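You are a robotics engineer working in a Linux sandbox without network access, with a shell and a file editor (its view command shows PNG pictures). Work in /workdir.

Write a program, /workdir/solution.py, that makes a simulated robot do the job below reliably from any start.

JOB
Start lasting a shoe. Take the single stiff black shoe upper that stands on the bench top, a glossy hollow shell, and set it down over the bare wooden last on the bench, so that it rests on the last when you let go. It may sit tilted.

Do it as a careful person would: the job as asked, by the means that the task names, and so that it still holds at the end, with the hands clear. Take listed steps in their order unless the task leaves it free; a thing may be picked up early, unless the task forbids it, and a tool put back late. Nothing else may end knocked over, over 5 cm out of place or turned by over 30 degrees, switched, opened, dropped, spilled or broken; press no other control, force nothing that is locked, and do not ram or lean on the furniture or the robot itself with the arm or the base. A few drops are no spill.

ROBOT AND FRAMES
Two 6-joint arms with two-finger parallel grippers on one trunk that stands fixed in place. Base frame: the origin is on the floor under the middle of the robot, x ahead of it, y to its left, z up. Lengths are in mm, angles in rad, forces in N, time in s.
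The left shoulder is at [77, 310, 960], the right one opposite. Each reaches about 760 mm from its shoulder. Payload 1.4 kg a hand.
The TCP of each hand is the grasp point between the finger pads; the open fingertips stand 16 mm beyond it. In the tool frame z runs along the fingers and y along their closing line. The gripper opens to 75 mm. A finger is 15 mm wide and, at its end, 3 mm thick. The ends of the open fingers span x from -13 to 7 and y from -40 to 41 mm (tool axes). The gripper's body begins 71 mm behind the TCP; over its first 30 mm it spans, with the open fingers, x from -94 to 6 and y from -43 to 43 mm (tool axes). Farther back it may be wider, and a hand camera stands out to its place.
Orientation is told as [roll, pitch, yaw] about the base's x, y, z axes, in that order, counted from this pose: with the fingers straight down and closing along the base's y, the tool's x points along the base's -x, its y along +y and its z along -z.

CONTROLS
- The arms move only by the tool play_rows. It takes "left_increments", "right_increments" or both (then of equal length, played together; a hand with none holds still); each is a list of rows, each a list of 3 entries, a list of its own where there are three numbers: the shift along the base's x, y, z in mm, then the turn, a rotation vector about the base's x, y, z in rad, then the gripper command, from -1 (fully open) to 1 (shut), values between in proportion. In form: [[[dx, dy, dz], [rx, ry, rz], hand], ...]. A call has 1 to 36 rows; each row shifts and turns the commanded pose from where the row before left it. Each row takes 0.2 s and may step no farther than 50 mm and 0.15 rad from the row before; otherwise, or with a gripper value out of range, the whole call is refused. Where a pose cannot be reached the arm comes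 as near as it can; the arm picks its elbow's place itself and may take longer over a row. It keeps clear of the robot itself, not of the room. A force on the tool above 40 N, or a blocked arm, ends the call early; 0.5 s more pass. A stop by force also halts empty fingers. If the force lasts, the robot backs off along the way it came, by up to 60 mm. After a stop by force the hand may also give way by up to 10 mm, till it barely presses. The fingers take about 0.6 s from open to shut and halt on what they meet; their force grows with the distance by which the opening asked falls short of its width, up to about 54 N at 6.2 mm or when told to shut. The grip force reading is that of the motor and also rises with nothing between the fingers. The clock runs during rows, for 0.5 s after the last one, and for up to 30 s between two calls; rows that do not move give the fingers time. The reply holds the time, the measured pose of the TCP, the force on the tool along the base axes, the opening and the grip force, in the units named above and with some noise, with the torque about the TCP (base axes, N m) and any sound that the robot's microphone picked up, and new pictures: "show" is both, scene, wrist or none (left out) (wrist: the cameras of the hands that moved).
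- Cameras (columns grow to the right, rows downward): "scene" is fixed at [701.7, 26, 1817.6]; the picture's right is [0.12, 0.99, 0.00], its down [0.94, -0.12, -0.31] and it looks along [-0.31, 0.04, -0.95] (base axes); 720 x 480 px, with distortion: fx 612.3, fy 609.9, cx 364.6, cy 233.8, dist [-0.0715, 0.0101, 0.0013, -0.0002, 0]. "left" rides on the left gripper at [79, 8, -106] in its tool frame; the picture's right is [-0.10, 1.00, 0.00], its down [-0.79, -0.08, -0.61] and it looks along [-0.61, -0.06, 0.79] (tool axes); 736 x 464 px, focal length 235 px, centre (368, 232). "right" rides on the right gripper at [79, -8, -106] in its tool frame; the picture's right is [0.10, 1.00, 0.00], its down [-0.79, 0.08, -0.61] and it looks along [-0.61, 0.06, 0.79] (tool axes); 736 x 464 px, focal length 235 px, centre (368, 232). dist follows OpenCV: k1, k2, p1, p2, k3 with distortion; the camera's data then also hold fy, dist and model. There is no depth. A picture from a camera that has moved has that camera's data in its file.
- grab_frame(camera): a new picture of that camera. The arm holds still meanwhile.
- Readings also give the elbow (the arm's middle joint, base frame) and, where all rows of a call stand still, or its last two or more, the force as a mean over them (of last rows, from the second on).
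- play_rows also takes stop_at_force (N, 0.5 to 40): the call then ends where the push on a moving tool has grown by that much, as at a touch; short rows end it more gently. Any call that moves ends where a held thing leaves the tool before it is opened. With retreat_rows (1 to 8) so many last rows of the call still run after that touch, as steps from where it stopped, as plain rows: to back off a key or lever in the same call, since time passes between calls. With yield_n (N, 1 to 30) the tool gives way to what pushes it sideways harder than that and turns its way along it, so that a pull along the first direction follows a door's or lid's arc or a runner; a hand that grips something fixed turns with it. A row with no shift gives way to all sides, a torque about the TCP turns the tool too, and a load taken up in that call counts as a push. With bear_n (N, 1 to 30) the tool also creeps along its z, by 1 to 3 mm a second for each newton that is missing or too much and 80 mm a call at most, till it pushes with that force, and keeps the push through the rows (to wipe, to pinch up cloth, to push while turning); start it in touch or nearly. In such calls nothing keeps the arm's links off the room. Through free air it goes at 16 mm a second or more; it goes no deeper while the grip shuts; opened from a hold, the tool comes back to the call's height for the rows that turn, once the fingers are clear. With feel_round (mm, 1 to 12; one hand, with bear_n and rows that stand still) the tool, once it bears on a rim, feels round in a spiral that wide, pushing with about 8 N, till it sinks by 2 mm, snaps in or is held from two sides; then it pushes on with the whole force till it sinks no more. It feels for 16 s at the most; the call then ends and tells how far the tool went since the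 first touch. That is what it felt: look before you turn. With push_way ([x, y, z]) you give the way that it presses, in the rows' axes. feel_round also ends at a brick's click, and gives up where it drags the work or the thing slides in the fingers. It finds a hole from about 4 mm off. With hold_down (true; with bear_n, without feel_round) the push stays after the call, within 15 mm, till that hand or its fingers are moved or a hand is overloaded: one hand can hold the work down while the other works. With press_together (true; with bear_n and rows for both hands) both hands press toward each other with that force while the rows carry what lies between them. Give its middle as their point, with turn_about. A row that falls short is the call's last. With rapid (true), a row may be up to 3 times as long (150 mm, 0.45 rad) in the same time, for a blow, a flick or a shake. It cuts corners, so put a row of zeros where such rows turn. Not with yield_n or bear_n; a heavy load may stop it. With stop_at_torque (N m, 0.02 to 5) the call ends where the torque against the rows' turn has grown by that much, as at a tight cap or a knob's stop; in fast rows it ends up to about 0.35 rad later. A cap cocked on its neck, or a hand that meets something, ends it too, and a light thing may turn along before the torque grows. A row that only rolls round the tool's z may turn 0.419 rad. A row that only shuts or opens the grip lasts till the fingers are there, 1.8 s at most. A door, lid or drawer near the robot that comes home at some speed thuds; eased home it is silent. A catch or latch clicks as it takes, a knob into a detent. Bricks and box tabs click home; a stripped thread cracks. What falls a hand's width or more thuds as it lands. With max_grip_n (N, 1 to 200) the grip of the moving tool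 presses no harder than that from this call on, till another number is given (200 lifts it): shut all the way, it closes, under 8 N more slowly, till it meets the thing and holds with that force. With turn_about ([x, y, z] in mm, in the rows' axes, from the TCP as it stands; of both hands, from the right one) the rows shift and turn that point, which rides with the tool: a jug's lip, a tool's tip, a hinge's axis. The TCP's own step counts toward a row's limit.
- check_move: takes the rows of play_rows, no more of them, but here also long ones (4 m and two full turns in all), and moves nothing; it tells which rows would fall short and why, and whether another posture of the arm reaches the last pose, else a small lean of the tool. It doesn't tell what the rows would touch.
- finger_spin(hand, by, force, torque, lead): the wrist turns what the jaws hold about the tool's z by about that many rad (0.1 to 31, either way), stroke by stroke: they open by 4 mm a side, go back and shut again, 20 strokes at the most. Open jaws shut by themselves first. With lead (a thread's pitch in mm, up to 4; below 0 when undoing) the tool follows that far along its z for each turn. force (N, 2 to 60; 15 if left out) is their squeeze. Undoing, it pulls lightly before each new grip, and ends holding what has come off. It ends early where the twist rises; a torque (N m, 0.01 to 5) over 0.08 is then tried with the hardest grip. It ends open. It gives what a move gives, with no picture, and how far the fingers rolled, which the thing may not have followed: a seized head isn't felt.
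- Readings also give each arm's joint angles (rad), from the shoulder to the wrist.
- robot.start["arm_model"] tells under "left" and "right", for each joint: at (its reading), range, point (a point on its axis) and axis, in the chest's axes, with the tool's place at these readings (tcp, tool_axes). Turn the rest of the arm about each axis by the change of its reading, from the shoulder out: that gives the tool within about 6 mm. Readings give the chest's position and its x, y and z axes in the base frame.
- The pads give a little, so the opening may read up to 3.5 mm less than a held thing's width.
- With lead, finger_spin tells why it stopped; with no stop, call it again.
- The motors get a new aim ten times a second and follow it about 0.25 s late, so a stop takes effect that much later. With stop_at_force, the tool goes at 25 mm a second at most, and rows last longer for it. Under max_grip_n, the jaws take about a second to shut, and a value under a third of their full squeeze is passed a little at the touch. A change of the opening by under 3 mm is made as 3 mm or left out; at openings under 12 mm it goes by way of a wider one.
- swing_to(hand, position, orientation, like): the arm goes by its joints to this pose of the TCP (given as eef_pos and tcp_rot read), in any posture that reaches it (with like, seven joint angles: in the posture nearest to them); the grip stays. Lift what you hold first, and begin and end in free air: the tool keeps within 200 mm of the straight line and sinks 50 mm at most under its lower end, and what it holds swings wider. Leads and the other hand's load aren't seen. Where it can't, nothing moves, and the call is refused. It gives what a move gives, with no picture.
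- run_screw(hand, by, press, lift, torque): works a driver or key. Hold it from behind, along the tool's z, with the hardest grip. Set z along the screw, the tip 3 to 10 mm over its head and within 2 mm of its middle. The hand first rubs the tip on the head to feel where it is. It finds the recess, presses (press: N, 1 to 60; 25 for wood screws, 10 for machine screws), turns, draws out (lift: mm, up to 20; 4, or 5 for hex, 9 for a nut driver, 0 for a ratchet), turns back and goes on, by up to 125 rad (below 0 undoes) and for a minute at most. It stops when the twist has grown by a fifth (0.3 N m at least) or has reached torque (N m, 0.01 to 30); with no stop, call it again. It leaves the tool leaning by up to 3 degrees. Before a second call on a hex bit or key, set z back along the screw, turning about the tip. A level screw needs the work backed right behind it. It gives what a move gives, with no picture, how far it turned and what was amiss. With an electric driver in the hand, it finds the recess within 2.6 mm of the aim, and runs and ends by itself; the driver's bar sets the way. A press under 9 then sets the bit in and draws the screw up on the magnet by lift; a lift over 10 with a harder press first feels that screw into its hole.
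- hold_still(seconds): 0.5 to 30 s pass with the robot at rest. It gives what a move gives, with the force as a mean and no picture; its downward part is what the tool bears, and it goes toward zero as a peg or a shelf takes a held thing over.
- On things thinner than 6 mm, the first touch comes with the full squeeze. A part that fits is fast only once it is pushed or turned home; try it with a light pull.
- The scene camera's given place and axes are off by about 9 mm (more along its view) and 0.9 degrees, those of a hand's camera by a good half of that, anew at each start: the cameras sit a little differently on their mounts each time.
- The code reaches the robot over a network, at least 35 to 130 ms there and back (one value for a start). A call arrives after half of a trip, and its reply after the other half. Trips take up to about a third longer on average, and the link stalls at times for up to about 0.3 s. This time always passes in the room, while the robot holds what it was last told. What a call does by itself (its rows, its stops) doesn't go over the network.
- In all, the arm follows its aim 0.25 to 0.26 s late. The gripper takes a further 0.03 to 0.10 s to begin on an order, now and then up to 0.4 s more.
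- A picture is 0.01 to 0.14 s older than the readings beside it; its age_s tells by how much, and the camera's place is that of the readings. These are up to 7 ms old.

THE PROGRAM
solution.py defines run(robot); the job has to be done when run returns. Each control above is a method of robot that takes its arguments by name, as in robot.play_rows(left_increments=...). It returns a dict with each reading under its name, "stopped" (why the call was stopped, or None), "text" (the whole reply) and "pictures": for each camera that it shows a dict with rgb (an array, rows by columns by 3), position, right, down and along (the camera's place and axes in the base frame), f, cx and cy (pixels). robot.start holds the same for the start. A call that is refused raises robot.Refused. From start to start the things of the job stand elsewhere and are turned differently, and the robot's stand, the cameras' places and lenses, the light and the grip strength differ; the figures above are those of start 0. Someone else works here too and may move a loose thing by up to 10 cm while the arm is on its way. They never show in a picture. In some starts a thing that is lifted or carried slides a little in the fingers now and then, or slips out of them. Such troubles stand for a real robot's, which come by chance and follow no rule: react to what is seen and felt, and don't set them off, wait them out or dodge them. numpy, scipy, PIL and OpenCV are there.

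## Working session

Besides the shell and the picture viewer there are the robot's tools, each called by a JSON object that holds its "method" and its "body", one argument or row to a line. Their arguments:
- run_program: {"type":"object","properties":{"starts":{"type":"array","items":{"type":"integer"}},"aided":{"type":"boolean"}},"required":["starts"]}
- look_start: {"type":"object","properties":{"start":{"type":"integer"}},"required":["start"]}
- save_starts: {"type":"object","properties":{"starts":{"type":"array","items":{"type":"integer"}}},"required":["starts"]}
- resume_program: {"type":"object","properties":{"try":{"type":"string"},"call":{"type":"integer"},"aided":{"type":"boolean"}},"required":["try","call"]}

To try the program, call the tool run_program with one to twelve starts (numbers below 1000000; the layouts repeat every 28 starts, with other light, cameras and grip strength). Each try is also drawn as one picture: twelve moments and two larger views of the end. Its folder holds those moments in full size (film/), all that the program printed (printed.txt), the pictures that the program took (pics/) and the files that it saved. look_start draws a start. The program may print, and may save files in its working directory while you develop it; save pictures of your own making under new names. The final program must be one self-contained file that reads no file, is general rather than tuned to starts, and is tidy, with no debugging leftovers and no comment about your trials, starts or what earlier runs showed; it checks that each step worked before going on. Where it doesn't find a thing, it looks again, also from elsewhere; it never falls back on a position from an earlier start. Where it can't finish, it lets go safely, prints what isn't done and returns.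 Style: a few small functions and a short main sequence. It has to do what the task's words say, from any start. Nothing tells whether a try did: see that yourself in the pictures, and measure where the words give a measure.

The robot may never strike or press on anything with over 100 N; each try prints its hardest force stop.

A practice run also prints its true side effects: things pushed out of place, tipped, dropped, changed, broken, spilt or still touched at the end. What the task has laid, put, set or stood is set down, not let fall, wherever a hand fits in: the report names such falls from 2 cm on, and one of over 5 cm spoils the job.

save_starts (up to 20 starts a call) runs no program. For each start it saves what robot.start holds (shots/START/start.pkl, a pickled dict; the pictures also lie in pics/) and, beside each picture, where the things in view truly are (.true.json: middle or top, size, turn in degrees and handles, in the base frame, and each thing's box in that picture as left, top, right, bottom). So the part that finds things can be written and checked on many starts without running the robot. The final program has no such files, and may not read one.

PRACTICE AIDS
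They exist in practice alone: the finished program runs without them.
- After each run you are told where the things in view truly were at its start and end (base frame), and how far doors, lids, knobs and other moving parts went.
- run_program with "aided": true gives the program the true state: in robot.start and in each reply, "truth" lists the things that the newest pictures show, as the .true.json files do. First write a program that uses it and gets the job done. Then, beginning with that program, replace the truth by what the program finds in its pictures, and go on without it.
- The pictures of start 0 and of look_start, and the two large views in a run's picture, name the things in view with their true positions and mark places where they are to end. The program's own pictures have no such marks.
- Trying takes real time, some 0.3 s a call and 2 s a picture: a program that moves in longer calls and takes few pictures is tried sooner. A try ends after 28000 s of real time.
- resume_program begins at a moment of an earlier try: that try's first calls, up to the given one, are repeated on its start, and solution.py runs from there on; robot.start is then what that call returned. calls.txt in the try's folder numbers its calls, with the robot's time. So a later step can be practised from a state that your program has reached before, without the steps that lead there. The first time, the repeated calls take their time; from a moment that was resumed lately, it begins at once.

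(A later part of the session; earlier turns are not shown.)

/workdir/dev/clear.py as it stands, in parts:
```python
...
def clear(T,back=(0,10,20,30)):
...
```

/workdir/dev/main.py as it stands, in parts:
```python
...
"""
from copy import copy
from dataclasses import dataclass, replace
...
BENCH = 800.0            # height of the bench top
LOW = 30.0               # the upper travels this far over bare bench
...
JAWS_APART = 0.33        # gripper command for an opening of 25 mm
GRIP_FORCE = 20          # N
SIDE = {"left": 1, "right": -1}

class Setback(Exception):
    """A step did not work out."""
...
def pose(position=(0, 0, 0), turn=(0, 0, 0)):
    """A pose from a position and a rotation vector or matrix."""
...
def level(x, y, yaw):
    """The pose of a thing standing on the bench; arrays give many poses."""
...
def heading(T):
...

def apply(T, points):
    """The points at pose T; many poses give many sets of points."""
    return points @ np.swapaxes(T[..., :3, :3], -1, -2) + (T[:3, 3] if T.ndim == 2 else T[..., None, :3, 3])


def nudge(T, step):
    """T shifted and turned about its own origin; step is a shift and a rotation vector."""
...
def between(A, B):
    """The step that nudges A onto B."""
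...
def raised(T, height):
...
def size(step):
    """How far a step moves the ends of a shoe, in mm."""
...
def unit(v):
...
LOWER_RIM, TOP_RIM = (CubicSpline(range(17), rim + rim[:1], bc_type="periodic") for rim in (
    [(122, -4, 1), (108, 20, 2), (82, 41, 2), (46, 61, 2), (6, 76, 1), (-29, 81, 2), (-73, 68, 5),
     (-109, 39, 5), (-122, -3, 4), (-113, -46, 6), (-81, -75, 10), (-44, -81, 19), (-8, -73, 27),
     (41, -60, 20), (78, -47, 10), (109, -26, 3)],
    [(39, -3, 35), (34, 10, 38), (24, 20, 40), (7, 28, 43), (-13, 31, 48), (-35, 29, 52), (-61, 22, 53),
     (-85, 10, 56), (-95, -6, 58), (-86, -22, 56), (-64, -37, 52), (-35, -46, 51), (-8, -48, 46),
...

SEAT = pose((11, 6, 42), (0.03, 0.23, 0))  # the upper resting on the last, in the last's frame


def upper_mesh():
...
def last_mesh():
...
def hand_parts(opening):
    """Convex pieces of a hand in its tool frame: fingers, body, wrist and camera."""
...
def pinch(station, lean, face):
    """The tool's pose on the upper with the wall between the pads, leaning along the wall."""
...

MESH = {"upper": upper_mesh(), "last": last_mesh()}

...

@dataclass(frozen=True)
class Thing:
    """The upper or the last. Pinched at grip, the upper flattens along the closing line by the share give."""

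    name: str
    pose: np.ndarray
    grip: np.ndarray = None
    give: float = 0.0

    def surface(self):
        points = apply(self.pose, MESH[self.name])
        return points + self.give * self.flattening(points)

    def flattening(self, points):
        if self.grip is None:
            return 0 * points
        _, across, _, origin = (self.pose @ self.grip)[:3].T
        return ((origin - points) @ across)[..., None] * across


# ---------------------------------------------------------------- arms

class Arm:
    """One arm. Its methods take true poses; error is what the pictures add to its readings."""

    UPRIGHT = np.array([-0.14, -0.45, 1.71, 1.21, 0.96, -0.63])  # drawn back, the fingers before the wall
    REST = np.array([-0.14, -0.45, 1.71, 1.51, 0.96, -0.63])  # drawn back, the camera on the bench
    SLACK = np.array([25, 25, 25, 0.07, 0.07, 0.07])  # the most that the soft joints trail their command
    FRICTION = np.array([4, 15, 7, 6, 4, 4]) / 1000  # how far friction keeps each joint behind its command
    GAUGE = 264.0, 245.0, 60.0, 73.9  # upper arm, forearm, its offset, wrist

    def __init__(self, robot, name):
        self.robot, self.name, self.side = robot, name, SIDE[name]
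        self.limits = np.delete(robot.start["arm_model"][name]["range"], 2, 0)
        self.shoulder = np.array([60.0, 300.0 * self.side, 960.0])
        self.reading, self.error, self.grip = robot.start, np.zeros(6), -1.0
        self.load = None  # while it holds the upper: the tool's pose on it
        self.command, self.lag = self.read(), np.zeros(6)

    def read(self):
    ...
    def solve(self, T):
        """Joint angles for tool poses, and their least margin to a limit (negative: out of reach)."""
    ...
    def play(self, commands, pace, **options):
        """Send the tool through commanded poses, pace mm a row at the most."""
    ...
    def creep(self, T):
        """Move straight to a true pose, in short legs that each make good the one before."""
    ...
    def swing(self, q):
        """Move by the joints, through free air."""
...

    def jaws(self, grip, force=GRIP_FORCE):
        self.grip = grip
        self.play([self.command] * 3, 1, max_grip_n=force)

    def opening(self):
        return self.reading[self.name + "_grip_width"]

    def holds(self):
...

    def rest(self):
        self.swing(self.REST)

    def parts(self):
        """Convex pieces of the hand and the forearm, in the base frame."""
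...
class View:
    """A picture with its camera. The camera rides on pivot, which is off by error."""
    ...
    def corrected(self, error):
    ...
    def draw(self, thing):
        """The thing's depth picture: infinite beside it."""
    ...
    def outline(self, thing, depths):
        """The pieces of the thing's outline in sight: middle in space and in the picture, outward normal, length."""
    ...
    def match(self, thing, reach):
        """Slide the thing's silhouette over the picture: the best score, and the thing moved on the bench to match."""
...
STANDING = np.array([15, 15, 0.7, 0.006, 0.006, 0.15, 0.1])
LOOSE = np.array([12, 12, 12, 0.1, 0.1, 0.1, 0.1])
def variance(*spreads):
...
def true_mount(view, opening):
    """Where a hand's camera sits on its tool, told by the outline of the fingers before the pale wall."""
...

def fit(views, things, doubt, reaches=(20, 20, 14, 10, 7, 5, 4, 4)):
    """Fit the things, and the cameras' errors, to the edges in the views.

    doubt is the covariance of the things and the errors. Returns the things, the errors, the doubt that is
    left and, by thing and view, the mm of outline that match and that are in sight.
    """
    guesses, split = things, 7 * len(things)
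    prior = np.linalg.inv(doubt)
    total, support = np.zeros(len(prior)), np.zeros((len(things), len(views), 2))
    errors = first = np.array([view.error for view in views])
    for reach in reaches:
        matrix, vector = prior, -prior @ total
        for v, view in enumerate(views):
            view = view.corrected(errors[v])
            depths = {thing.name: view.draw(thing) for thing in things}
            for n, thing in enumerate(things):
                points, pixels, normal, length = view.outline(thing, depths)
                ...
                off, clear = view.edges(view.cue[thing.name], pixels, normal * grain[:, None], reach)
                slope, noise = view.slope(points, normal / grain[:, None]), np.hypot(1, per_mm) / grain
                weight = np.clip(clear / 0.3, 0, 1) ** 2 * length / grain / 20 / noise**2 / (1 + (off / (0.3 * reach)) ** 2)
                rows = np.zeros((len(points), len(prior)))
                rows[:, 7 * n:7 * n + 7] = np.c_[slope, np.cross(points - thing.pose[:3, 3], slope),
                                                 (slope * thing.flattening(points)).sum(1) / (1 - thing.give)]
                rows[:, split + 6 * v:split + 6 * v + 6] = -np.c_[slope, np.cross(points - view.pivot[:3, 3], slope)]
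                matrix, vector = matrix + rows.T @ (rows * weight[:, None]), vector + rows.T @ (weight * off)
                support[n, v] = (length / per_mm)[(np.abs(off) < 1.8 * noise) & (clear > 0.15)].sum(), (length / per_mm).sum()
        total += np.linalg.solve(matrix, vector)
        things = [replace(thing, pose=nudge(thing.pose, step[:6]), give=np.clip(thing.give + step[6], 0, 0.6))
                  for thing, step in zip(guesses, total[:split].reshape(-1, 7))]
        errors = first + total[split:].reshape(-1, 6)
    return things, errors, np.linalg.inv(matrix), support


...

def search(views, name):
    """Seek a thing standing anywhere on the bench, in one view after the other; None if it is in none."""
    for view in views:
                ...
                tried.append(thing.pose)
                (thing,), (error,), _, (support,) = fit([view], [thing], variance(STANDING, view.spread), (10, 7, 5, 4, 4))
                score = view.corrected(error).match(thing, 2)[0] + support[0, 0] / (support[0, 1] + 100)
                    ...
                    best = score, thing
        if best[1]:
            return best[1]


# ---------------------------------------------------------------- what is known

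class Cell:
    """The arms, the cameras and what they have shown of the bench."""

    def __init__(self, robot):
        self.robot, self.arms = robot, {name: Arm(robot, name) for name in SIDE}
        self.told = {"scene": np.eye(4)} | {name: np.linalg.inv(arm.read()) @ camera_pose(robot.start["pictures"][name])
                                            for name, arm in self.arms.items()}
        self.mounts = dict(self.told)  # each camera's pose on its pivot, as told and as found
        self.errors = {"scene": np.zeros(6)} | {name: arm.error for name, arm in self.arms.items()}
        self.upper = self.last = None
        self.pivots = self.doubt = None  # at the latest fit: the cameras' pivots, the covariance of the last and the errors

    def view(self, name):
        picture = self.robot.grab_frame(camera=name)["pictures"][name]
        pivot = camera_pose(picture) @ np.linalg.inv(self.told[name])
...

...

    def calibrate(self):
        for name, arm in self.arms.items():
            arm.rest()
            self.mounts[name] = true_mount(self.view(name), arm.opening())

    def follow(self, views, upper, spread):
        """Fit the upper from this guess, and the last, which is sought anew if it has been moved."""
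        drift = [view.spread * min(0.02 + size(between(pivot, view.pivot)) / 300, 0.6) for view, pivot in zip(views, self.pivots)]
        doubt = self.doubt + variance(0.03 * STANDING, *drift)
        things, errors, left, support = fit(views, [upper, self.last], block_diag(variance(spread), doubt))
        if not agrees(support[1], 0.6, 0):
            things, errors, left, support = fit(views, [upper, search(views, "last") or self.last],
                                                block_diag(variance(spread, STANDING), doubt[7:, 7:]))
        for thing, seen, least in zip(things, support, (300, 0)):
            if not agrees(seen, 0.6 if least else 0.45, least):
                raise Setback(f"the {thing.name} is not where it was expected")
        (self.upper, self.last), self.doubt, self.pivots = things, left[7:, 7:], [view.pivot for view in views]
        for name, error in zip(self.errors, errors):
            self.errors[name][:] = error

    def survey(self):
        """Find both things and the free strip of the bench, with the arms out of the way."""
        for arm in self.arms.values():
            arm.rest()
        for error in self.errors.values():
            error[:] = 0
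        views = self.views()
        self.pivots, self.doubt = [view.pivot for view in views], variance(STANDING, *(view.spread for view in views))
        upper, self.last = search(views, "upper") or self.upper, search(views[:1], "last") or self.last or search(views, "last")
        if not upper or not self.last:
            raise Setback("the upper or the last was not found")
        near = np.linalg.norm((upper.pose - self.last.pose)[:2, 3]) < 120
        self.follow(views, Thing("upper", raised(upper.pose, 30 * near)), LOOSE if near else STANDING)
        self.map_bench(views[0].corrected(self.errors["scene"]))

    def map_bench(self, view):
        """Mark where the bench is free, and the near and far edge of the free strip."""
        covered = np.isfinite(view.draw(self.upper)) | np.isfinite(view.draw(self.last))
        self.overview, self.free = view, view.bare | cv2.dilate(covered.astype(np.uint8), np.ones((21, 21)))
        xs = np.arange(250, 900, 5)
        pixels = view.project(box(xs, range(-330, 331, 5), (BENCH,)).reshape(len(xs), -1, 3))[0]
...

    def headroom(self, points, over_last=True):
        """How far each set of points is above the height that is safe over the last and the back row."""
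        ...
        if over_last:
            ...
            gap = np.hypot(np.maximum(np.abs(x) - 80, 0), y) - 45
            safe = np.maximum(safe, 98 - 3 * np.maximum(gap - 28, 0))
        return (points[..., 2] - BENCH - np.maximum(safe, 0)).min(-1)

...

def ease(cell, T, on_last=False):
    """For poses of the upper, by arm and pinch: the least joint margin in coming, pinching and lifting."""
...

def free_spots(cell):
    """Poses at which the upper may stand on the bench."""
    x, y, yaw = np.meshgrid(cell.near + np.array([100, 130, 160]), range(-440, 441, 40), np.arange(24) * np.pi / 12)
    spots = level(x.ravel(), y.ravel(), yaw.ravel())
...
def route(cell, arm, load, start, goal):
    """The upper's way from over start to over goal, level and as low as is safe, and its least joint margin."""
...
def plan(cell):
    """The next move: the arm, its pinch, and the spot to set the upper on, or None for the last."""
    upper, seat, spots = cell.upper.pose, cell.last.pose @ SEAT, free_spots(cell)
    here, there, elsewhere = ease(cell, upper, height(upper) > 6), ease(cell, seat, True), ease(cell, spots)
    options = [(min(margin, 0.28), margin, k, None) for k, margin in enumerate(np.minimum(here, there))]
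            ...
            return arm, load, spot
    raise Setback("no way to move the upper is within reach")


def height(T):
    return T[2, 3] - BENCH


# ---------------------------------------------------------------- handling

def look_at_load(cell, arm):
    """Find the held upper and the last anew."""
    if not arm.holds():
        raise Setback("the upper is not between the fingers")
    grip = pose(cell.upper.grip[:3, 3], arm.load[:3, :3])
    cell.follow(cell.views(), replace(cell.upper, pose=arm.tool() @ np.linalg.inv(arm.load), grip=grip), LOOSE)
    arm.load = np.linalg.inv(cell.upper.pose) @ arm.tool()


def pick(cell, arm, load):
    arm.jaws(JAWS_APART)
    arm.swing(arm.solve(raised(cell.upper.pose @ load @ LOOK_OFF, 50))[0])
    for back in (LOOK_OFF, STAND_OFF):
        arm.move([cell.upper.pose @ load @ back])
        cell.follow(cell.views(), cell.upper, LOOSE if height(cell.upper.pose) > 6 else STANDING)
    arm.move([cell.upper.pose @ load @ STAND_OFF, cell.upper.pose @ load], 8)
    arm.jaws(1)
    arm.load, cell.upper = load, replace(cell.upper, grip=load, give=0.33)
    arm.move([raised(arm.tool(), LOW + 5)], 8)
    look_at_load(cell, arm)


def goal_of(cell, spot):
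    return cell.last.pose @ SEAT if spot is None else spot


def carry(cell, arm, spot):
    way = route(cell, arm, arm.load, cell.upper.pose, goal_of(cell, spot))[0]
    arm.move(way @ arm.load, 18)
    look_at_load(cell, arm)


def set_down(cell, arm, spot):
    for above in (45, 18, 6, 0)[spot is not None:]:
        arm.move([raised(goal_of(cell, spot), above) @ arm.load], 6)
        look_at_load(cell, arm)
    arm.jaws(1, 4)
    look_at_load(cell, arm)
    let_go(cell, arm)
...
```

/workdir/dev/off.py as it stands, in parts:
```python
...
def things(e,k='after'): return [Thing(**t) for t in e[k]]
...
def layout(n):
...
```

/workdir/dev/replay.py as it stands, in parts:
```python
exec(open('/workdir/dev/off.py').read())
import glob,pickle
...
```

```bash
cd /workdir/dev && python3 - <<'EOF'
s=open('main.py').read()
def sub(a,b,new):
    global s
    i=s.index(a); j=s.index(b,i) if b else len(s); s=s[:i]+new+s[j:]
def rep(a,b):
    global s
    assert s.count(a)==1,(a,s.count(a)); s=s.replace(a,b)
sub('from copy import copy','BENCH =','''from contextlib import suppress
from copy import copy
from dataclasses import dataclass, replace
from itertools import combinations, product

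import cv2
import numpy as np
from scipy.interpolate import CubicSpline
from scipy.linalg import block_diag
from scipy.ndimage import map_coordinates, zoom
from scipy.spatial import KDTree
from scipy.spatial.transform import Rotation

''')
rep('GRIP_FORCE = 20          # N\n','GRIP_FORCE = 15          # N\nROUNDS = 14              # of looking and moving the upper, at the most\n')
rep('''def apply(T, points):''','''def height(T):
    return T[2, 3] - BENCH


def apply(T, points):''')
sub('MESH = {"upper"','@dataclass(frozen=True)','''def clearance(thing, tools):
    """How near the open hand comes to the thing at each of these tool poses, up to 15 mm."""
    points = apply(np.linalg.inv(thing.pose) @ tools, HAND_SKIN)
    return np.minimum(SKIN[thing.name].query(points, distance_upper_bound=15)[0].min(-1), 15)


def room(thing, tools):
    """The least clearance on the way into each of these pinches."""
    return np.min([clearance(thing, tools @ pose((0, 0, -back))) for back in (0, 12, 24)], 0)


''')
rep('''[..., None] * across

''','''[..., None] * across


MESH = {"upper": upper_mesh(), "last": last_mesh()}
SKIN = {name: KDTree(zoom(np.concatenate([mesh, mesh[:, :1]], 1), (60 / len(mesh), 3, 1), order=1).reshape(-1, 3))
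        for name, mesh in MESH.items()}
RIM, HAND = LOWER_RIM(range(16)), np.concatenate(hand_parts(25))
HAND_SKIN = np.concatenate([np.linspace(a, b, int(np.linalg.norm(a - b) / 6) + 2)
                            for part in hand_parts(25)[:5] for a, b in combinations(part, 2)])

PINCHES = np.array([pinch(*choice) for choice in product(np.arange(3.5, 12, 0.5), np.radians(range(-50, 51, 10)), (1, -1))])
PINCH_ROOM = room(Thing("upper", np.eye(4)), PINCHES)
PINCHES, PINCH_ROOM = PINCHES[PINCH_ROOM > 8], PINCH_ROOM[PINCH_ROOM > 8]
STAND_OFF = pose((0, 0, -42))    # from a pinch: the fingertips just clear of the rim
LOOK_OFF = pose((-20, 0, -95))   # from a pinch: the upper in full view of the hand's camera

''')
rep('FRICTION = np.array([4, 15, 7, 6, 4, 4])','FRICTION = np.array([4, 12, 6, 5, 4, 4])')
rep('''        self.load = None  # while it holds the upper: the tool's pose on it
''','''        self.load = None  # from reaching for the upper till drawn back from it: the tool's pose on it
''')
rep('''    def rest(self):
        self.swing(self.REST)

''','')
sub('    def jaws(self','    def opening','''    def jaws(self, grip):
        self.grip = grip
        self.play([self.command] * 3, 1, max_grip_n=GRIP_FORCE)

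''')
sub('def fit(views','    guesses, split =','''@dataclass
class Fit:
    """The things and the cameras' errors that explain some views."""

    things: list
    errors: np.ndarray
    doubt: np.ndarray     # their covariance
    matched: np.ndarray   # mm of outline, by thing and view
    in_sight: np.ndarray

    def share(self, n):
        """How much of a thing's outline matches in its worst view; short stretches count for little."""
        return ((self.matched[n] + 100) / (self.in_sight[n] + 100)).min()

    def or_better(self, other, n):
        return other if other.matched[n].sum() > self.matched[n].sum() + 40 else self


def fit(views, things, doubt, reaches=(20, 20, 14, 10, 7, 5, 4, 4)):
    """Fit the things, and the cameras' errors, to the edges in the views; doubt is their covariance beforehand."""
''')
rep('np.zeros((len(things), len(views), 2))','np.zeros((2, len(things), len(views)))')
rep('support[n, v] = ','support[:, n, v] = ')
sub('    return things, errors, np.linalg.inv(matrix), support','def search','''    return Fit(things, errors, np.linalg.inv(matrix), *support)


''')
sub('                (thing,), (error,), _, (support,) = fit(','        if best[1]:','''                found = fit([view], [thing], variance(STANDING, view.spread), (10, 7, 5, 4, 4))
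                matched, in_sight = found.matched.sum(), found.in_sight.sum()
                score = view.corrected(found.errors[0]).match(found.things[0], 2)[0] + matched / (in_sight + 100)
                if matched > max(250, 0.68 * in_sight) and score > best[0]:
                    best = score, found.things[0]
''')
rep('''            return best[1]

''','''            return best[1]


def at_rest(T):
    """The loose upper at about this pose: flat on the bench if it is that low."""
    return Thing("upper", level(*T[:2, 3], heading(T)) if height(T) < 6 else T)


def leanings(T):
    """The ways in which the upper may lie on the last or lean against it, over the place and heading of T."""
    for pitch, roll in product((0.22, -0.15), (0, 0.65, -0.4)):
        turn = Rotation.from_euler("xyz", (roll, pitch, 0)).as_matrix()
        yield Thing("upper", level(*T[:2, 3], heading(T)) @ pose((50 * pitch, -25 * roll, 24 + 70 * pitch + 9 * abs(roll)), turn))

''')
sub('        self.upper = self.last = None\n','    def view(self','''        self.upper = self.last = None
        self.pivots = self.doubt = None  # at the latest fit: the cameras' pivots, the covariance of the last and the errors
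        self.misses = 0  # surveys that have failed in a row

''')
sub('    def calibrate(self):','    def map_bench','''    def calibrate(self):
        for name, arm in self.arms.items():
            arm.swing(arm.UPRIGHT)
            self.mounts[name] = true_mount(self.view(name), arm.opening())

    def follow(self, views, guesses):
        """Fit the upper from the first guess that matches well, and the last, which is sought anew if it has been moved."""
        drift = [view.spread * min(0.02 + size(between(pivot, view.pivot)) / 300, 0.6) for view, pivot in zip(views, self.pivots)]
        doubt, best = self.doubt + variance(0.03 * STANDING, *drift), None

        def fitted(upper, last=None):
            spread = variance(STANDING if upper.grip is None and height(upper.pose) < 3 else LOOSE)
            rest = block_diag(variance(STANDING), doubt[7:, 7:]) if last else doubt
            return fit(views, [upper, last or self.last], block_diag(spread, rest))

        for upper in guesses:
            best = best.or_better(fitted(upper), 0) if best else fitted(upper)
            if best.share(0) > 0.8:
                break
        if best and best.share(1) < 0.8:
            best = best.or_better(fitted(best.things[0], self.last), 1)
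        if best and best.share(1) < 0.55:
            best = best.or_better(fitted(best.things[0], search(views, "last") or self.last), 1)
        if not best or best.share(0) < 0.6 or best.matched[0].sum() < 300:
            raise Setback("the upper was not found")
        if best.share(1) < 0.4:
            raise Setback("the last was not found")
        (self.upper, self.last), self.doubt, self.pivots = best.things, best.doubt[7:, 7:], [view.pivot for view in views]
        for name, error in zip(self.errors, best.errors):
            self.errors[name][:] = error

    def whereabouts(self, views):
        """Guesses at the loose upper: where it was just seen, then wherever it shows, then on the last."""
        if self.upper:
            yield at_rest(self.upper.pose)
        found = search(views, "upper")
        if found:
            yield found
            yield from leanings(found.pose)
        yield from leanings(self.last.pose)

    def survey(self):
        """Find both things and the free strip of the bench, with the arms out of the way; after a miss, from elsewhere."""
        afresh, aside = self.misses or not self.last, (0, 0.25, -0.25)[self.misses % 3]
        self.misses += 1
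        for arm in self.arms.values():
            arm.swing(arm.REST + (aside, 0, 0, 0, 0, 0))
        for error in self.errors.values() if afresh else ():
            error[:] = 0
        views = self.views()
        if afresh:
            self.pivots, self.doubt = [view.pivot for view in views], variance(STANDING, *(view.spread for view in views))
            self.last = search(views, "last") or self.last
        if not self.last:
            raise Setback("the last was not found")
        self.follow(views, self.whereabouts(views))
        self.map_bench(views[0].corrected(self.errors["scene"]))
        self.misses = 0

''')
sub('def ease(cell','def free_spots','''def ease(cell, T):
    """For one or many poses of the upper, by arm and pinch: the least margin, of joints or room, in taking it there."""
    tools, single = T[..., None, :, :] @ PINCHES, T.ndim == 2
    hands = apply(tools, HAND)
    free = (cell.headroom(hands, not single) > -15) & (hands[..., 2].min(-1) > BENCH + 8) & (np.abs(hands[..., 1]).max(-1) < 620)
    gap = np.where(free, np.minimum(PINCH_ROOM, room(cell.last, tools) if single else 15), 0)
    steps = (tools, 0), (tools @ STAND_OFF, 0), (raised(tools, 75), 0), (tools @ LOOK_OFF, 0.1)
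    return np.concatenate([np.min([(gap - 4) / 25] + [arm.solve(step)[1] + spare for step, spare in steps], 0)
                           for arm in cell.arms.values()], -1)


''')
rep('range(-440, 441, 40)','range(-400, 401, 40)')
rep('np.maximum(gap - 28, 0)','np.maximum(gap - 35, 0)')
rep('''"""The next move: the arm, its pinch, and the spot to set the upper on, or None for the last."""''','''"""The next move, if any is within reach: the arm, its pinch, and the spot on the bench, or None for the last."""''')
rep('ease(cell, upper, height(upper) > 6), ease(cell, seat, True)','ease(cell, upper), ease(cell, seat)')
sub('    raise Setback("no way to move',None,'''

# ---------------------------------------------------------------- handling

def goal_of(cell, spot):
    return cell.last.pose @ SEAT if spot is None else spot


def look_at_load(cell, arm):
    """Find the held upper, which may have slid round in the fingers, and the last anew."""
    if not arm.holds():
        raise Setback("the upper is not between the fingers")
    grip = pose(cell.upper.grip[:3, 3], arm.load[:3, :3])
    cell.follow(cell.views(), [Thing("upper", arm.tool() @ pose(turn=(0, turn, 0)) @ np.linalg.inv(arm.load), grip, give)
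                               for turn in (0, 0.3, -0.3) for give in (cell.upper.give, 0.3)])
    arm.load = np.linalg.inv(cell.upper.pose) @ arm.tool()


def pick(cell, arm, load):
    """Come up to the upper, looking on the way, pinch its wall and lift it."""
    arm.jaws(JAWS_APART)
    arm.swing(arm.solve(raised(cell.upper.pose @ load @ LOOK_OFF, 50))[0])
    arm.load = load
    for back in (LOOK_OFF, STAND_OFF):
        arm.move([cell.upper.pose @ load @ back])
        cell.follow(cell.views(), [at_rest(cell.upper.pose)])
    arm.creep(cell.upper.pose @ load @ STAND_OFF)
    arm.creep(cell.upper.pose @ load)
    arm.jaws(1)
    cell.upper = replace(cell.upper, grip=load, give=0.05)
    arm.move([raised(arm.tool(), LOW)], 8)
    look_at_load(cell, arm)


def carry(cell, arm, spot):
    """Take the upper over its goal, leg by leg; a new way is chosen if the last or the upper has shifted."""
    for _ in range(4):
        last, load = cell.last.pose, arm.load
        way, margin = route(cell, arm, load, cell.upper.pose, goal_of(cell, spot))
        if margin < -0.02:
            break
        for leg in np.array_split(way, 1 + size(between(way[0], way[-1])) // 200):
            arm.move(leg @ load, 18)
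            look_at_load(cell, arm)
            if max(size(between(last, cell.last.pose)), size(between(load, arm.load))) > 20:
                break
        else:
            return
    raise Setback("the goal is out of reach with this pinch")


def set_down(cell, arm, spot):
    """Lower the upper until it sits at its goal; if it comes down askew, lift it a little and lower it again."""
    if spot is not None and cell.headroom(apply(spot, RIM)) < -45:
        raise Setback("the last is in the way")
    for above in (35, 10)[spot is not None:]:
        arm.creep(raised(goal_of(cell, spot), above) @ arm.load)
        look_at_load(cell, arm)
    for _ in range(4):
        for above in (10, 8, 3, 0):
            arm.move([raised(goal_of(cell, spot), above) @ arm.load], 4)
        look_at_load(cell, arm)
        miss = between(np.eye(4), np.linalg.inv(goal_of(cell, spot)) @ cell.upper.pose)
        if (np.abs(miss) < SET_WITHIN).all():
            return
    if size(miss) > 25:
        raise Setback("the upper does not come down where it should")


def let_go(cell, arm):
    """Open the fingers, see how the upper has settled, and draw the hand out by the clearest way."""
    arm.jaws(JAWS_APART)
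    with suppress(Setback):
        cell.follow(cell.views(), [at_rest(cell.upper.pose), *leanings(cell.last.pose)])
    tool = arm.tool()
    ways = [unit(up * np.array([0, 0, 1]) + tool[:3, :3] @ (along, 0, -back))
            for up, back in ((0, 1), (0.5, 1), (1, 1), (1, 0.4), (1, 0)) for along in (0, -0.5, 0.5)]
    paths = np.array([[pose(way * step) @ tool for step in range(5, 61, 5)] for way in ways])
    gaps = np.minimum(clearance(cell.upper, paths), clearance(cell.last, paths))
    arm.creep(paths[np.argmax(np.minimum(gaps, 8).sum(1) + 100 * np.minimum(arm.solve(paths)[1].min(1), 0))][-1])
    arm.move([raised(arm.tool(), 60)])
    arm.load = None


def put_back(cell, arm):
    """Stand the held upper on the nearest free spot that the arm reaches, or else right below."""
    here = arm.tool() @ np.linalg.inv(arm.load)
    spots = [spot for spot in free_spots(cell) if arm.solve(spot @ arm.load)[1] > 0.02]
    for spot in sorted(spots, key=lambda spot: size(between(here, spot)))[:40]:
        way, margin = route(cell, arm, arm.load, here, spot)
        if margin > -0.02:
            arm.move(way @ arm.load, 18)
            break
    else:
        spot = raised(level(*here[:2, 3], heading(here)), 40 * (cell.headroom(apply(raised(here, -height(here)), RIM / 2)) < -90))
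    cell.upper = at_rest(spot)
    arm.creep(spot @ arm.load)


def clear_hands(cell):
    """After a setback: put down what is held and take the hand away."""
    for arm in cell.arms.values():
        if arm.load is not None:
            with suppress(Setback):
                if arm.holds():
                    put_back(cell, arm)
            let_go(cell, arm)


def seating(cell):
    """Whether the upper rests over the last, and whether it does so squarely and clear of the bench."""
    T = np.linalg.inv(cell.last.pose) @ cell.upper.pose
    x, y, z = apply(T, np.array([0, 0, 29]))
    over = np.hypot(x, y) < 50 and z > 35 and abs(heading(T)) < 0.6
    return over, over and abs(x) < 32 and abs(y) < 16 and apply(T, RIM)[:, 2].min() > 3


def move_upper(cell, arm, load, spot):
    pick(cell, arm, load)
    carry(cell, arm, spot)
    set_down(cell, arm, spot)
    let_go(cell, arm)


def run(robot):
    cell = Cell(robot)
    cell.calibrate()
    for rounds_left in reversed(range(ROUNDS)):
        try:
            clear_hands(cell)
            cell.survey()
            over, square = seating(cell)
            move = None if square or rounds_left <= 3 * over else plan(cell)
            if not move:
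                print("The upper rests on the last." if over else "Not done: the upper could not be set on the last.")
                return
            move_upper(cell, *move)
        except (Setback, robot.Refused) as setback:
            print("Setback:", setback)
    print("Not done: the upper was not seen resting on the last.")
''')
rep("the last's frame\n","the last's frame\nSET_WITHIN = np.array([3, 1.5, 4, 0.03, 0.04, 0.04])  # how closely it is set there\n")
open('main.py','w').write(s)
EOF
python3 - <<'EOF'
import sys; sys.path.insert(0,'/workdir/dev')
import time; t=time.time()
from off import *
print(len(PINCHES),len(HAND_SKIN),time.time()-t)
for n in range(20):
    t=time.time(); cell=layout(n); out=[]
    for k in range(5):
        m=plan(cell)
        if not m: out.append('NONE'); break
        arm,load,spot=m; i=int(np.argmin(np.abs(PINCHES-load).sum((1,2)))); g=goal_of(cell,spot); a=list(cell.arms).index(arm.name)*len(PINCHES)+i
        out.append('%s%d m%.2f/%.2f/%.2f %s'%(arm.name[0],i,ease(cell,cell.upper.pose)[a],route(cell,arm,load,cell.upper.pose,g)[1],ease(cell,g)[a],'LAST' if spot is None else '(%.0f %.0f %.0f)'%(*spot[:2,3],np.degrees(heading(spot)))))
        if spot is None: break
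        cell.upper=Thing('upper',spot)
    print(n,' > '.join(out),'%.0fs'%(time.time()-t),flush=True)
EOF
```

```text
76 2452 6.514291048049927
0 l64 m0.26/0.06/0.26 LAST 1s
1 l61 m0.26/0.28/0.26 (545 200 120) > l39 m0.28/0.36/0.30 (545 80 -135) > r25 m0.28/0.35/0.28 LAST 3s
2 l68 m0.18/0.29/0.19 (570 0 90) > l69 m0.23/0.17/0.23 LAST 2s
3 l40 m0.27/0.44/0.27 LAST 1s
4 r0 m0.19/0.67/0.19 LAST 1s
5 l60 m0.29/0.22/0.29 LAST 1s
6 l52 m0.21/0.44/0.21 (485 40 -135) > r17 m0.28/0.38/0.28 LAST 1s
7 l60 m0.29/0.38/0.29 (550 0 135) > r65 m0.29/0.39/0.29 LAST 1s
8 l32 m0.30/0.48/0.30 (490 80 -135) > r32 m0.30/0.50/0.30 LAST 1s
9 r58 m0.21/0.29/0.21 (575 -40 150) > r68 m0.19/0.22/0.19 LAST 1s
10 l32 m0.30/0.10/0.30 LAST 1s
11 r11 m0.24/0.34/0.24 (520 80 -30) > r9 m0.28/0.33/0.28 LAST 1s
12 l71 m0.28/0.06/0.28 LAST 1s
13 l20 m0.24/0.27/0.28 (530 120 -45) > r2 m0.23/0.26/0.23 LAST 1s
14 l74 m0.16/0.32/0.16 (545 160 90) > l64 m0.26/0.35/0.26 (545 120 135) > r75 m0.15/0.17/0.18 LAST 3s
15 l31 m0.31/0.51/0.31 (455 80 -135) > r31 m0.31/0.39/0.31 LAST 1s
16 l56 m0.25/0.27/0.25 (500 160 120) > l25 m0.28/0.13/0.27 LAST 2s
17 r6 m0.29/0.38/0.29 LAST 1s
18 l75 m0.18/0.33/0.18 (500 40 45) > r5 m0.21/0.32/0.21 LAST 1s
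19 l23 m0.30/0.53/0.30 (490 120 -120) > r32 m0.30/0.40/0.30 LAST 2s
```

```bash
cd /workdir/dev && python3 - <<'EOF'
s=open('main.py').read()
def sub(a,b,new):
    global s
    i=s.index(a); j=s.index(b,i) if b else len(s); s=s[:i]+new+s[j:]
def rep(a,b):
    global s
    assert s.count(a)==1,(a,s.count(a)); s=s.replace(a,b)
sub('    here, there, elsewhere = ease','# ---------------------------------------------------------------- handling','''    here, there, elsewhere = ease(cell, upper), ease(cell, seat), ease(cell, spots)
    options = [(margin, cell.tried[k], k, None) for k, margin in enumerate(np.minimum(here, there)) if margin > 0.04]
    for moves in (1, 2, 3):
        onward = np.minimum(elsewhere, np.minimum(elsewhere, there).max(1, initial=-1)[:, None])
        there, margins = onward.max(0, initial=-1), np.minimum(here, onward)
        options += [(margins[n, k], cell.tried[k] + 0.11 * moves, k, spots[n]) for n, k in np.argwhere(margins > 0.04)]

    def worth(margin, cost, *_):
        return min(margin, 0.28) + 0.02 * margin - cost

    best, move = -np.inf, None
    for margin, cost, k, spot in sorted(options, key=lambda option: -worth(*option))[:300]:
        if worth(margin, cost) <= best:
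            break
        arm, load = list(cell.arms.values())[k // len(PINCHES)], PINCHES[k % len(PINCHES)]
        on_the_way = route(cell, arm, load, upper, seat if spot is None else spot)[1]
        if on_the_way > 0.02 and worth(min(margin, on_the_way + 0.05), cost) > best:
            best, move = worth(min(margin, on_the_way + 0.05), cost), (arm, load, spot)
    if move:
        cell.tried += [0.05 * (arm is move[0] and size(between(load, move[1])) < 30) for arm in cell.arms.values() for load in PINCHES]
    return move


''')
rep('''        self.misses = 0  # surveys that have failed in a row
''','''        self.misses = 0  # surveys that have failed in a row
        self.tried = np.zeros(2 * len(PINCHES))  # by arm and pinch: grows with use, so that a second try goes another way
''')
rep('''        if margin < -0.02:
            break''','''        if margin < -0.07:
            break''')
open('main.py','w').write(s)
EOF
cat > tail.py <<'EOF'


# ======== practice logging
import sys, pickle, traceback, time, os
_N=[0]; _TRUTH={}; _LOG=[]; _CELL=[]; _FITS=[]; _KEEP=[True]
def _fmt(T):
    e=np.degrees(Rotation.from_matrix(T[:3,:3]).as_euler('xyz'))
    return '(%.0f %.0f %.0f|%.0f %.0f %.0f)'%(*T[:3,3],*e)
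def _overlay(view,things):
    im=(255*(view.rgb/255.)**0.7).astype(np.uint8)
    depths={t.name:view.draw(t) for t in things}
    for t in things:
        for p in view.outline(t,depths)[1]: cv2.circle(im,tuple(int(v) for v in np.round(p)),1,(255,0,0) if t.name=='upper' else (0,255,0),-1)
    c,_=cv2.findContours(view.blind,cv2.RETR_LIST,cv2.CHAIN_APPROX_NONE); cv2.drawContours(im,c,-1,(0,128,255),1)
    out=np.zeros((480,736,3),np.uint8); h,w=min(480,im.shape[0]),min(736,im.shape[1]); out[:h,:w]=im[:h,:w]
    return out
_fit=fit
def fit(views,things,*a):
    r=_fit(views,things,*a)
    if len(things)==2: _FITS.append((things,r))
    return r
def _true():
    if len(_TRUTH)<2: return None
    T=level(*_TRUTH['L']['centre'][:2],np.radians(_TRUTH['L']['yaw'])); c=apply(np.linalg.inv(T),np.array(_TRUTH['U']['centre'],float))
    return np.round(c).astype(int).tolist(),round((_TRUTH['U']['yaw']-_TRUTH['L']['yaw']+180)%360-180),_TRUTH['U']['tilt']
_follow=Cell.follow
def _logged(self,views,guesses):
    _FITS.clear(); t=time.process_time(); why=None
    try: _follow(self,views,guesses)
    except Setback as e: why=e
    _N[0]+=1; who='<'.join(sys._getframe(k).f_code.co_name for k in (1,2))
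    if _FITS:
        things,r=max(_FITS,key=lambda f:1e6*(f[1].things[0] is self.upper)+f[1].matched[0].sum()); U,L=r.things
        rel=np.linalg.inv(L.pose)@U.pose; c=apply(np.linalg.inv(L.pose),(lambda p:p+U.give*U.flattening(p))(apply(U.pose,np.array([0,0,29.]))))
        s='#%d/%d %s n%d %.0fs U%s g%.2f rel%s c%s d%.0f/%.0f '%(_N[0],_CALLS[0],who,len(_FITS),time.process_time()-t,_fmt(U.pose),U.give,_fmt(rel),np.round(c).astype(int).tolist(),*(size(between(a.pose,b.pose)) for a,b in zip(_FITS[0][0],r.things)))
        s+=' | '.join('%.2f '%r.share(n)+' '.join('%s%d/%d'%(v.name[0],a,b) for v,a,b in zip(views,r.matched[n],r.in_sight[n])) for n in (0,1))
        for v,e in zip(views,r.errors):
            arm=self.arms.get(v.name)
            if arm and U.grip is not None and arm.grip==1 and _CELL: s+=' hold'+_fmt(np.linalg.inv(_CELL[1])@np.linalg.inv(U.pose)@nudge(v.pivot,e))
        if _true(): s+='\n      TRUE c%s dyaw %.0f tilt %s'%_true()+' last %s %s'%(_TRUTH['L']['centre'],_TRUTH['L']['yaw'])
        print(s+(' ! %s'%why if why else ''),file=_F,flush=True)
        cv2.imwrite('o%02d.jpg'%_N[0],np.hstack([_overlay(v.corrected(e),r.things) for v,e in zip(views,r.errors)])[...,::-1])
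        _LOG.append(dict(n=_N[0],who=who,before=[vars(t) for t in things],after=[vars(t) for t in r.things],errs=r.errors,truth=dict(_TRUTH),matched=r.matched,in_sight=r.in_sight,ok=not why,tries=len(_FITS),
            views=[dict(name=v.name,png=cv2.imencode('.jpg',v.rgb,[1,96])[1],focal=v.focal,centre=v.centre,pivot=v.pivot,mount=v.mount,blind=np.packbits(v.blind),shape=v.blind.shape,error=v.error) for v in views] if _KEEP[0] or why or len(_FITS)>2 else None))
    if why: raise why
Cell.follow=_logged
_plan=plan
def plan(cell):
    _save(cell); m=_plan(cell)
    if m: _CELL[:]=cell,m[1]
    print('PLAN',m and '%s %s %s near/far %s %s'%(m[0].name,np.argmin(np.abs(PINCHES-m[1]).sum((1,2))),None if m[2] is None else _fmt(m[2]),cell.near,cell.far),file=_F,flush=True)
    return m
_CALLS=[0]; _MOVES=[]
def _save(cell):
    d=dict(cell={k:v for k,v in vars(cell).items() if k not in('robot','arms','upper','last','overview')},upper=vars(cell.upper),last=vars(cell.last),overview=vars(cell.overview) if hasattr(cell,'overview') else None,
      arms={n:{k:({a:b for a,b in v.items() if a!='pictures'} if k=='reading' else v) for k,v in vars(a).items() if k!='robot'} for n,a in cell.arms.items()},load=_CELL[1] if _CELL else None)
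    if d['overview']: d['overview']={k:v for k,v in d['overview'].items() if k not in('cue','rgb')}
    if _KEEP[0]: pickle.dump(d,open('state%d.pkl'%_CALLS[0],'wb'))
def _restore(robot,path):
    d=pickle.load(open(path,'rb')); cell=Cell.__new__(Cell); vars(cell).update(d['cell'],robot=robot,upper=Thing(**d['upper']),last=Thing(**d['last']),arms={})
    cell.overview=View.__new__(View); vars(cell.overview).update(d['overview'] or {})
    for n,v in d['arms'].items():
        a=cell.arms[n]=Arm.__new__(Arm); vars(a).update(v,robot=robot); cell.errors[n]=a.error
    _CELL[:]=cell,d['load']
    return cell
_look=look_at_load
def look_at_load(cell,*a,**k):
    r=_look(cell,*a,**k); _save(cell); return r
_print=print
def print(*a,**k):
    _print(*a,**k)
    if 'file' not in k: _print('>>',*a,file=_F,flush=True)
class _Spy:
    def __init__(s,r): s.r=r; s.start=r.start; s.Refused=r.Refused
    def __getattr__(s,n):
        def f(**k):
            out=getattr(s.r,n)(**k); _CALLS[0]+=1
            t=out.get('truth'); t=t.get('things',[]) if isinstance(t,dict) else t
            for x in t or []:
                if 'stiffened' in x['name']: _TRUTH['U']=x
                if 'flat last' in x['name']: _TRUTH['L']=x
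            if n=='play_rows':
                _MOVES.append((k,{a:b for a,b in out.items() if a not in('pictures','truth')}))
                h='left' if 'left_increments' in k else 'right'
                who=[fr.name for fr in traceback.extract_stack()[-5:-2]]
                print('   .',_CALLS[0],out['time_s'],'<'.join(who[::-1]),h[0],len(k[h+'_increments']),out[h+'_eef_pos'],'F',out[h+'_force'],'w',out[h+'_grip_width'],out[h+'_grasp_force'],out['stopped'] or '',*[l for l in out['text'].split('\n') if 'ound' in l or 'short' in l or 'reach' in l],file=_F)
            return out
        return f
_run=run
def run(robot):
    global _F
    _F=open('log.txt','w')
    try: _run(_Spy(robot))
    except Exception: _print(traceback.format_exc().strip().split('\n')[-1]); traceback.print_exc(file=_F)
    pickle.dump(_LOG,open('fits.pkl','wb')); pickle.dump(({a:b for a,b in robot.start.items() if a not in('pictures','truth')},_MOVES),open('moves.pkl','wb')); _F.close()
EOF
cat main.py tail.py > ../solution.py
```

```text
(no output)
```

{"method": "run_program", "body": {
  "starts": [17],
  "aided": true
}}

```text
start 17: the program ran to its end; ended at 77 s after 71 calls; force stops 0; side effects: none; picture: runs/020_start17/film.png
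truly, at the start (base frame, mm): stiffened upper middle [465.0, 171.0, 829.0], turned -16.0 degrees; right-foot square-toed flat last middle [447.0, -105.0, 839.0], turned -22.0 degrees; lasting margin middle [671.0, -148.0, 900.0], its own corners [[740.0, -120.0, 887.0], [622.0, -119.0, 914.0], [622.0, -172.0, 914.0], [740.0, -188.0, 887.0]], 44% lying open; lasting margin middle [671.0, -2.0, 901.0], its own corners [[740.0, 37.0, 887.0], [622.0, 22.0, 915.0], [622.0, -31.0, 916.0], [740.0, -31.0, 887.0]], 49% lying open; bench stove knob middle [650.0, 558.0, 858.0], turned to 0.0 degrees (shut 0.0, open 150.0)
truly, at the end (base frame, mm): stiffened upper middle [463.0, -105.0, 869.0], turned -21.0 degrees; right-foot square-toed flat last middle [447.0, -105.0, 839.0], turned -22.0 degrees
truly, parts that move: bench stove knob turns from 0 (shut) to 150 (open) degrees: 0 at the start, 0 to 0 on the way, 0 at the end; pincer handle turns from 0 (shut) to 42 (open) degrees: 10 at the start, 10 to 10 on the way, 10 at the end
The upper rests on the last.
```

```bash
cd /workdir/runs && cut -c1-230 020*/log.txt | head -120
```

```text
   . 1 2.4 swing<calibrate<run l 9 [298.5, 260.5, 1130.7] F [1.1, 2.1, 2.8] w 75.0 0.0 
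   . 3 7.1 swing<calibrate<run r 20 [301.3, -258.8, 1130.8] F [1.8, 1.8, 1.6] w 75.0 0.0 
   . 5 8.6 swing<survey<run l 4 [243.2, 251.9, 1108.0] F [0.7, 0.6, -0.1] w 75.0 0.1 
   . 6 9.9 swing<survey<run r 4 [242.3, -252.5, 1107.9] F [-0.4, -1.3, -2.0] w 75.0 0.3 
#1/9 _logged<survey n1 1s U(461 159 800|-0 -0 -17) g0.00 rel(-78 263 0|-0 0 4) c[-78, 263, 29] d17/25 0.83 s936/969 l839/839 r712/877 | 0.87 s509/604 l489/519 r601/676
      TRUE c[-87, 263, 29] dyaw 6 tilt 0 last [447.0, -105.0, 839.0] -22.0
PLAN right 7 None near/far 335 625
   . 10 16.6 jaws<pick<move_upper r 3 [241.6, -252.2, 1108.2] F [0.4, 0.4, -2.0] w 24.1 0.1 
   . 11 22.9 swing<pick<move_upper r 29 [433.0, 124.2, 965.5] F [-5.7, -5.0, -0.6] w 24.1 0.1 
   . 12 24.5 move<pick<move_upper r 4 [436.1, 129.1, 914.1] F [-6.9, -4.9, 1.1] w 24.1 0.0 
#2/15 _logged<pick n1 0s U(463 160 800|-0 0 -17) g0.00 rel(-81 262 0|-0 0 5) c[-81, 262, 29] d2/3 0.96 s787/819 l825/825 r610/628 | 0.86 s176/223 l224/224 r216/216
      TRUE c[-87, 263, 29] dyaw 6 tilt 0 last [447.0, -105.0, 839.0] -22.0
   . 16 26.2 move<pick<move_upper r 4 [447.2, 175.8, 877.2] F [-5.9, -6.2, 0.4] w 24.1 0.1 
#3/19 _logged<pick n1 0s U(462 162 800|-0 0 -17) g0.00 rel(-82 262 1|-0 0 5) c[-81, 262, 30] d2/2 0.96 s599/621 l590/590 r549/575 | 0.91 s238/246 l309/348 r0/0
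      TRUE c[-87, 263, 29] dyaw 6 tilt 0 last [447.0, -105.0, 839.0] -22.0
   . 20 27.8 move<creep<pick r 3 [445.5, 177.2, 877.9] F [-2.7, -2.3, 0.3] w 24.1 0.1 
   . 21 29.4 move<creep<pick r 5 [446.9, 182.2, 865.2] F [-4.9, -5.2, -0.1] w 24.1 0.1 
   . 22 30.5 move<creep<pick r 3 [452.7, 190.0, 863.5] F [-5.2, -5.8, 0.5] w 24.1 0.1 
   . 23 31.9 move<creep<pick r 4 [458.3, 196.3, 855.3] F [-8.6, -8.0, 0.7] w 24.1 0.1 
   . 24 33.0 move<creep<pick r 3 [461.0, 202.5, 849.6] F [-8.3, -7.3, 1.3] w 24.1 0.1 
   . 25 35.9 jaws<pick<move_upper r 3 [460.9, 202.7, 849.9] F [-2.9, -3.9, 0.5] w 1.7 17.7 
   . 26 37.7 move<pick<move_upper r 6 [460.2, 201.8, 871.9] F [-0.8, -1.0, -4.6] w 1.7 17.8 
#4/29 _logged<look_at_load n1 0s U(460 162 826|-2 0 -17) g0.04 rel(-84 261 27|-2 0 5) c[-84, 262, 57] d5/1 1.00 s440/440 l413/413 r315/315 | 0.94 s241/244 l359/391 r0/0 hold(-3 -2 -0|-1 0 1)
      TRUE c[-88, 262, 51] dyaw 6 tilt 2 last [447.0, -105.0, 839.0] -22.0
   . 30 41.4 move<carry<move_upper r 14 [462.3, 67.6, 942.2] F [4.9, 3.4, -0.8] w 1.7 18.3 
#5/33 _logged<look_at_load n1 0s U(459 31 896|1 -0 -20) g0.06 rel(-36 139 96|1 0 2) c[-36, 139, 126] d3/0 1.00 s471/471 l385/385 r324/324 | 0.91 s84/103 l277/293 r198/198 hold(-4 -2 0|-1 -0 1)
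      TRUE c[-39, 140, 123] dyaw 2 tilt 1 last [447.0, -105.0, 839.0] -22.0
   . 34 45.0 move<carry<move_upper r 13 [456.9, -73.7, 943.9] F [3.9, 1.5, 0.1] w 1.7 17.8 
#6/37 _logged<look_at_load n1 0s U(452 -112 899|0 0 -21) g0.05 rel(11 3 99|0 1 1) c[12, 4, 129] d2/1 0.98 s483/490 l401/411 r326/326 | 0.83 s139/188 l302/325 r261/275 hold(-4 -2 0|-1 -0 2)
      TRUE c[10, 5, 127] dyaw 2 tilt 1 last [447.0, -105.0, 839.0] -22.0
   . 38 47.2 move<creep<set_down r 6 [456.6, -75.7, 936.3] F [-4.2, 0.3, -0.3] w 1.7 18.0 
   . 39 48.7 move<creep<set_down r 4 [463.3, -72.8, 935.3] F [2.9, 0.8, -0.1] w 1.7 18.5 
   . 40 50.2 move<creep<set_down r 5 [464.5, -76.4, 929.6] F [-3.4, 1.0, -0.1] w 1.7 17.7 
   . 41 51.8 move<creep<set_down r 5 [468.5, -76.5, 924.2] F [-1.7, 0.8, 0.1] w 1.7 18.1 
#7/44 _logged<look_at_load n2 0s U(453 -109 875|2 13 -22) g0.04 rel(12 6 75|2 14 0) c[19, 6, 104] d2/1 1.00 s471/471 l333/333 r318/318 | 0.76 s98/162 l299/317 r222/240 hold(-4 -2 -0|-1 -0 1)
      TRUE c[17, 7, 101] dyaw 1 tilt 14 last [447.0, -105.0, 839.0] -22.0
   . 45 53.6 move<creep<set_down r 4 [467.6, -75.3, 913.2] F [2.0, -0.6, 1.7] w 1.7 18.9 
   . 46 54.9 move<creep<set_down r 4 [467.1, -75.3, 901.1] F [-3.6, -0.6, 1.3] w 1.7 17.9 
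#8/49 _logged<look_at_load n1 0s U(452 -109 853|2 13 -22) g0.04 rel(11 6 53|2 13 0) c[18, 6, 82] d2/0 1.00 s463/463 l348/348 r326/326 | 0.82 s91/133 l251/251 r201/225 hold(-4 -2 -0|-1 -0 2)
      TRUE c[17, 6, 79] dyaw 1 tilt 13 last [447.0, -105.0, 839.0] -22.0
   . 50 56.2 move<set_down<move_upper r 2 [467.8, -75.3, 901.1] F [0.4, 0.1, 0.9] w 1.7 18.0 
   . 51 57.2 move<set_down<move_upper r 2 [467.6, -76.1, 897.9] F [0.9, -0.4, 1.8] w 1.7 17.7 
   . 52 58.3 move<set_down<move_upper r 3 [466.2, -74.7, 892.4] F [-0.1, 0.0, 1.8] w 1.7 17.6 
   . 53 59.3 move<set_down<move_upper r 2 [466.3, -75.9, 889.8] F [1.1, -0.1, 2.5] w 1.7 17.5 
#9/56 _logged<look_at_load n1 0s U(452 -110 842|1 13 -22) g0.07 rel(10 6 42|1 13 0) c[18, 7, 72] d2/1 1.00 s441/441 l318/318 r329/329 | 0.84 s97/133 l205/211 r168/182 hold(-4 -3 -0|-1 -0 2)
      TRUE c[16, 6, 68] dyaw 1 tilt 13 last [447.0, -105.0, 839.0] -22.0
   . 57 61.0 jaws<let_go<move_upper r 3 [466.2, -75.8, 889.7] F [-1.2, -1.1, 2.2] w 24.7 0.2 
#10/60 _logged<let_go n1 0s U(451 -109 843|1 14 -22) g0.00 rel(9 7 43|1 14 0) c[16, 6, 71] d2/0 0.98 s392/392 l326/326 r455/464 | 0.83 s71/107 l204/204 r158/158
      TRUE c[15, 6, 69] dyaw 1 tilt 13 last [447.0, -105.0, 839.0] -22.0
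   . 61 63.2 move<creep<let_go r 5 [465.1, -84.1, 898.8] F [4.4, 1.6, -0.5] w 24.7 0.0 
   . 62 64.6 move<creep<let_go r 4 [458.8, -90.7, 907.4] F [3.0, 0.5, -1.1] w 24.7 0.1 
   . 63 65.9 move<creep<let_go r 4 [455.9, -99.0, 913.4] F [3.7, 0.6, -0.8] w 24.7 0.1 
   . 64 67.3 move<creep<let_go r 4 [451.5, -107.1, 923.3] F [3.1, -0.4, -0.5] w 24.7 0.1 
   . 65 68.6 move<creep<let_go r 4 [448.1, -115.9, 932.5] F [3.9, -0.1, -0.9] w 24.7 0.1 
   . 66 70.0 move<let_go<move_upper r 4 [447.4, -115.6, 991.5] F [-2.1, 0.8, -3.8] w 24.7 0.0 
   . 67 70.8 swing<survey<run l 1 [243.0, 251.7, 1108.6] F [-0.3, -0.2, 0.0] w 75.0 0.0 
   . 68 76.3 swing<survey<run r 25 [243.3, -250.8, 1105.6] F [1.0, 2.4, -2.8] w 24.7 0.0 
#11/71 _logged<survey n1 0s U(452 -109 845|0 13 -22) g0.00 rel(11 7 46|0 13 0) c[18, 7, 74] d5/1 0.86 s897/897 l418/490 r676/804 | 1.00 s200/200 l211/211 r427/427
      TRUE c[15, 6, 69] dyaw 1 tilt 13 last [447.0, -105.0, 839.0] -22.0
>> The upper rests on the last.
```

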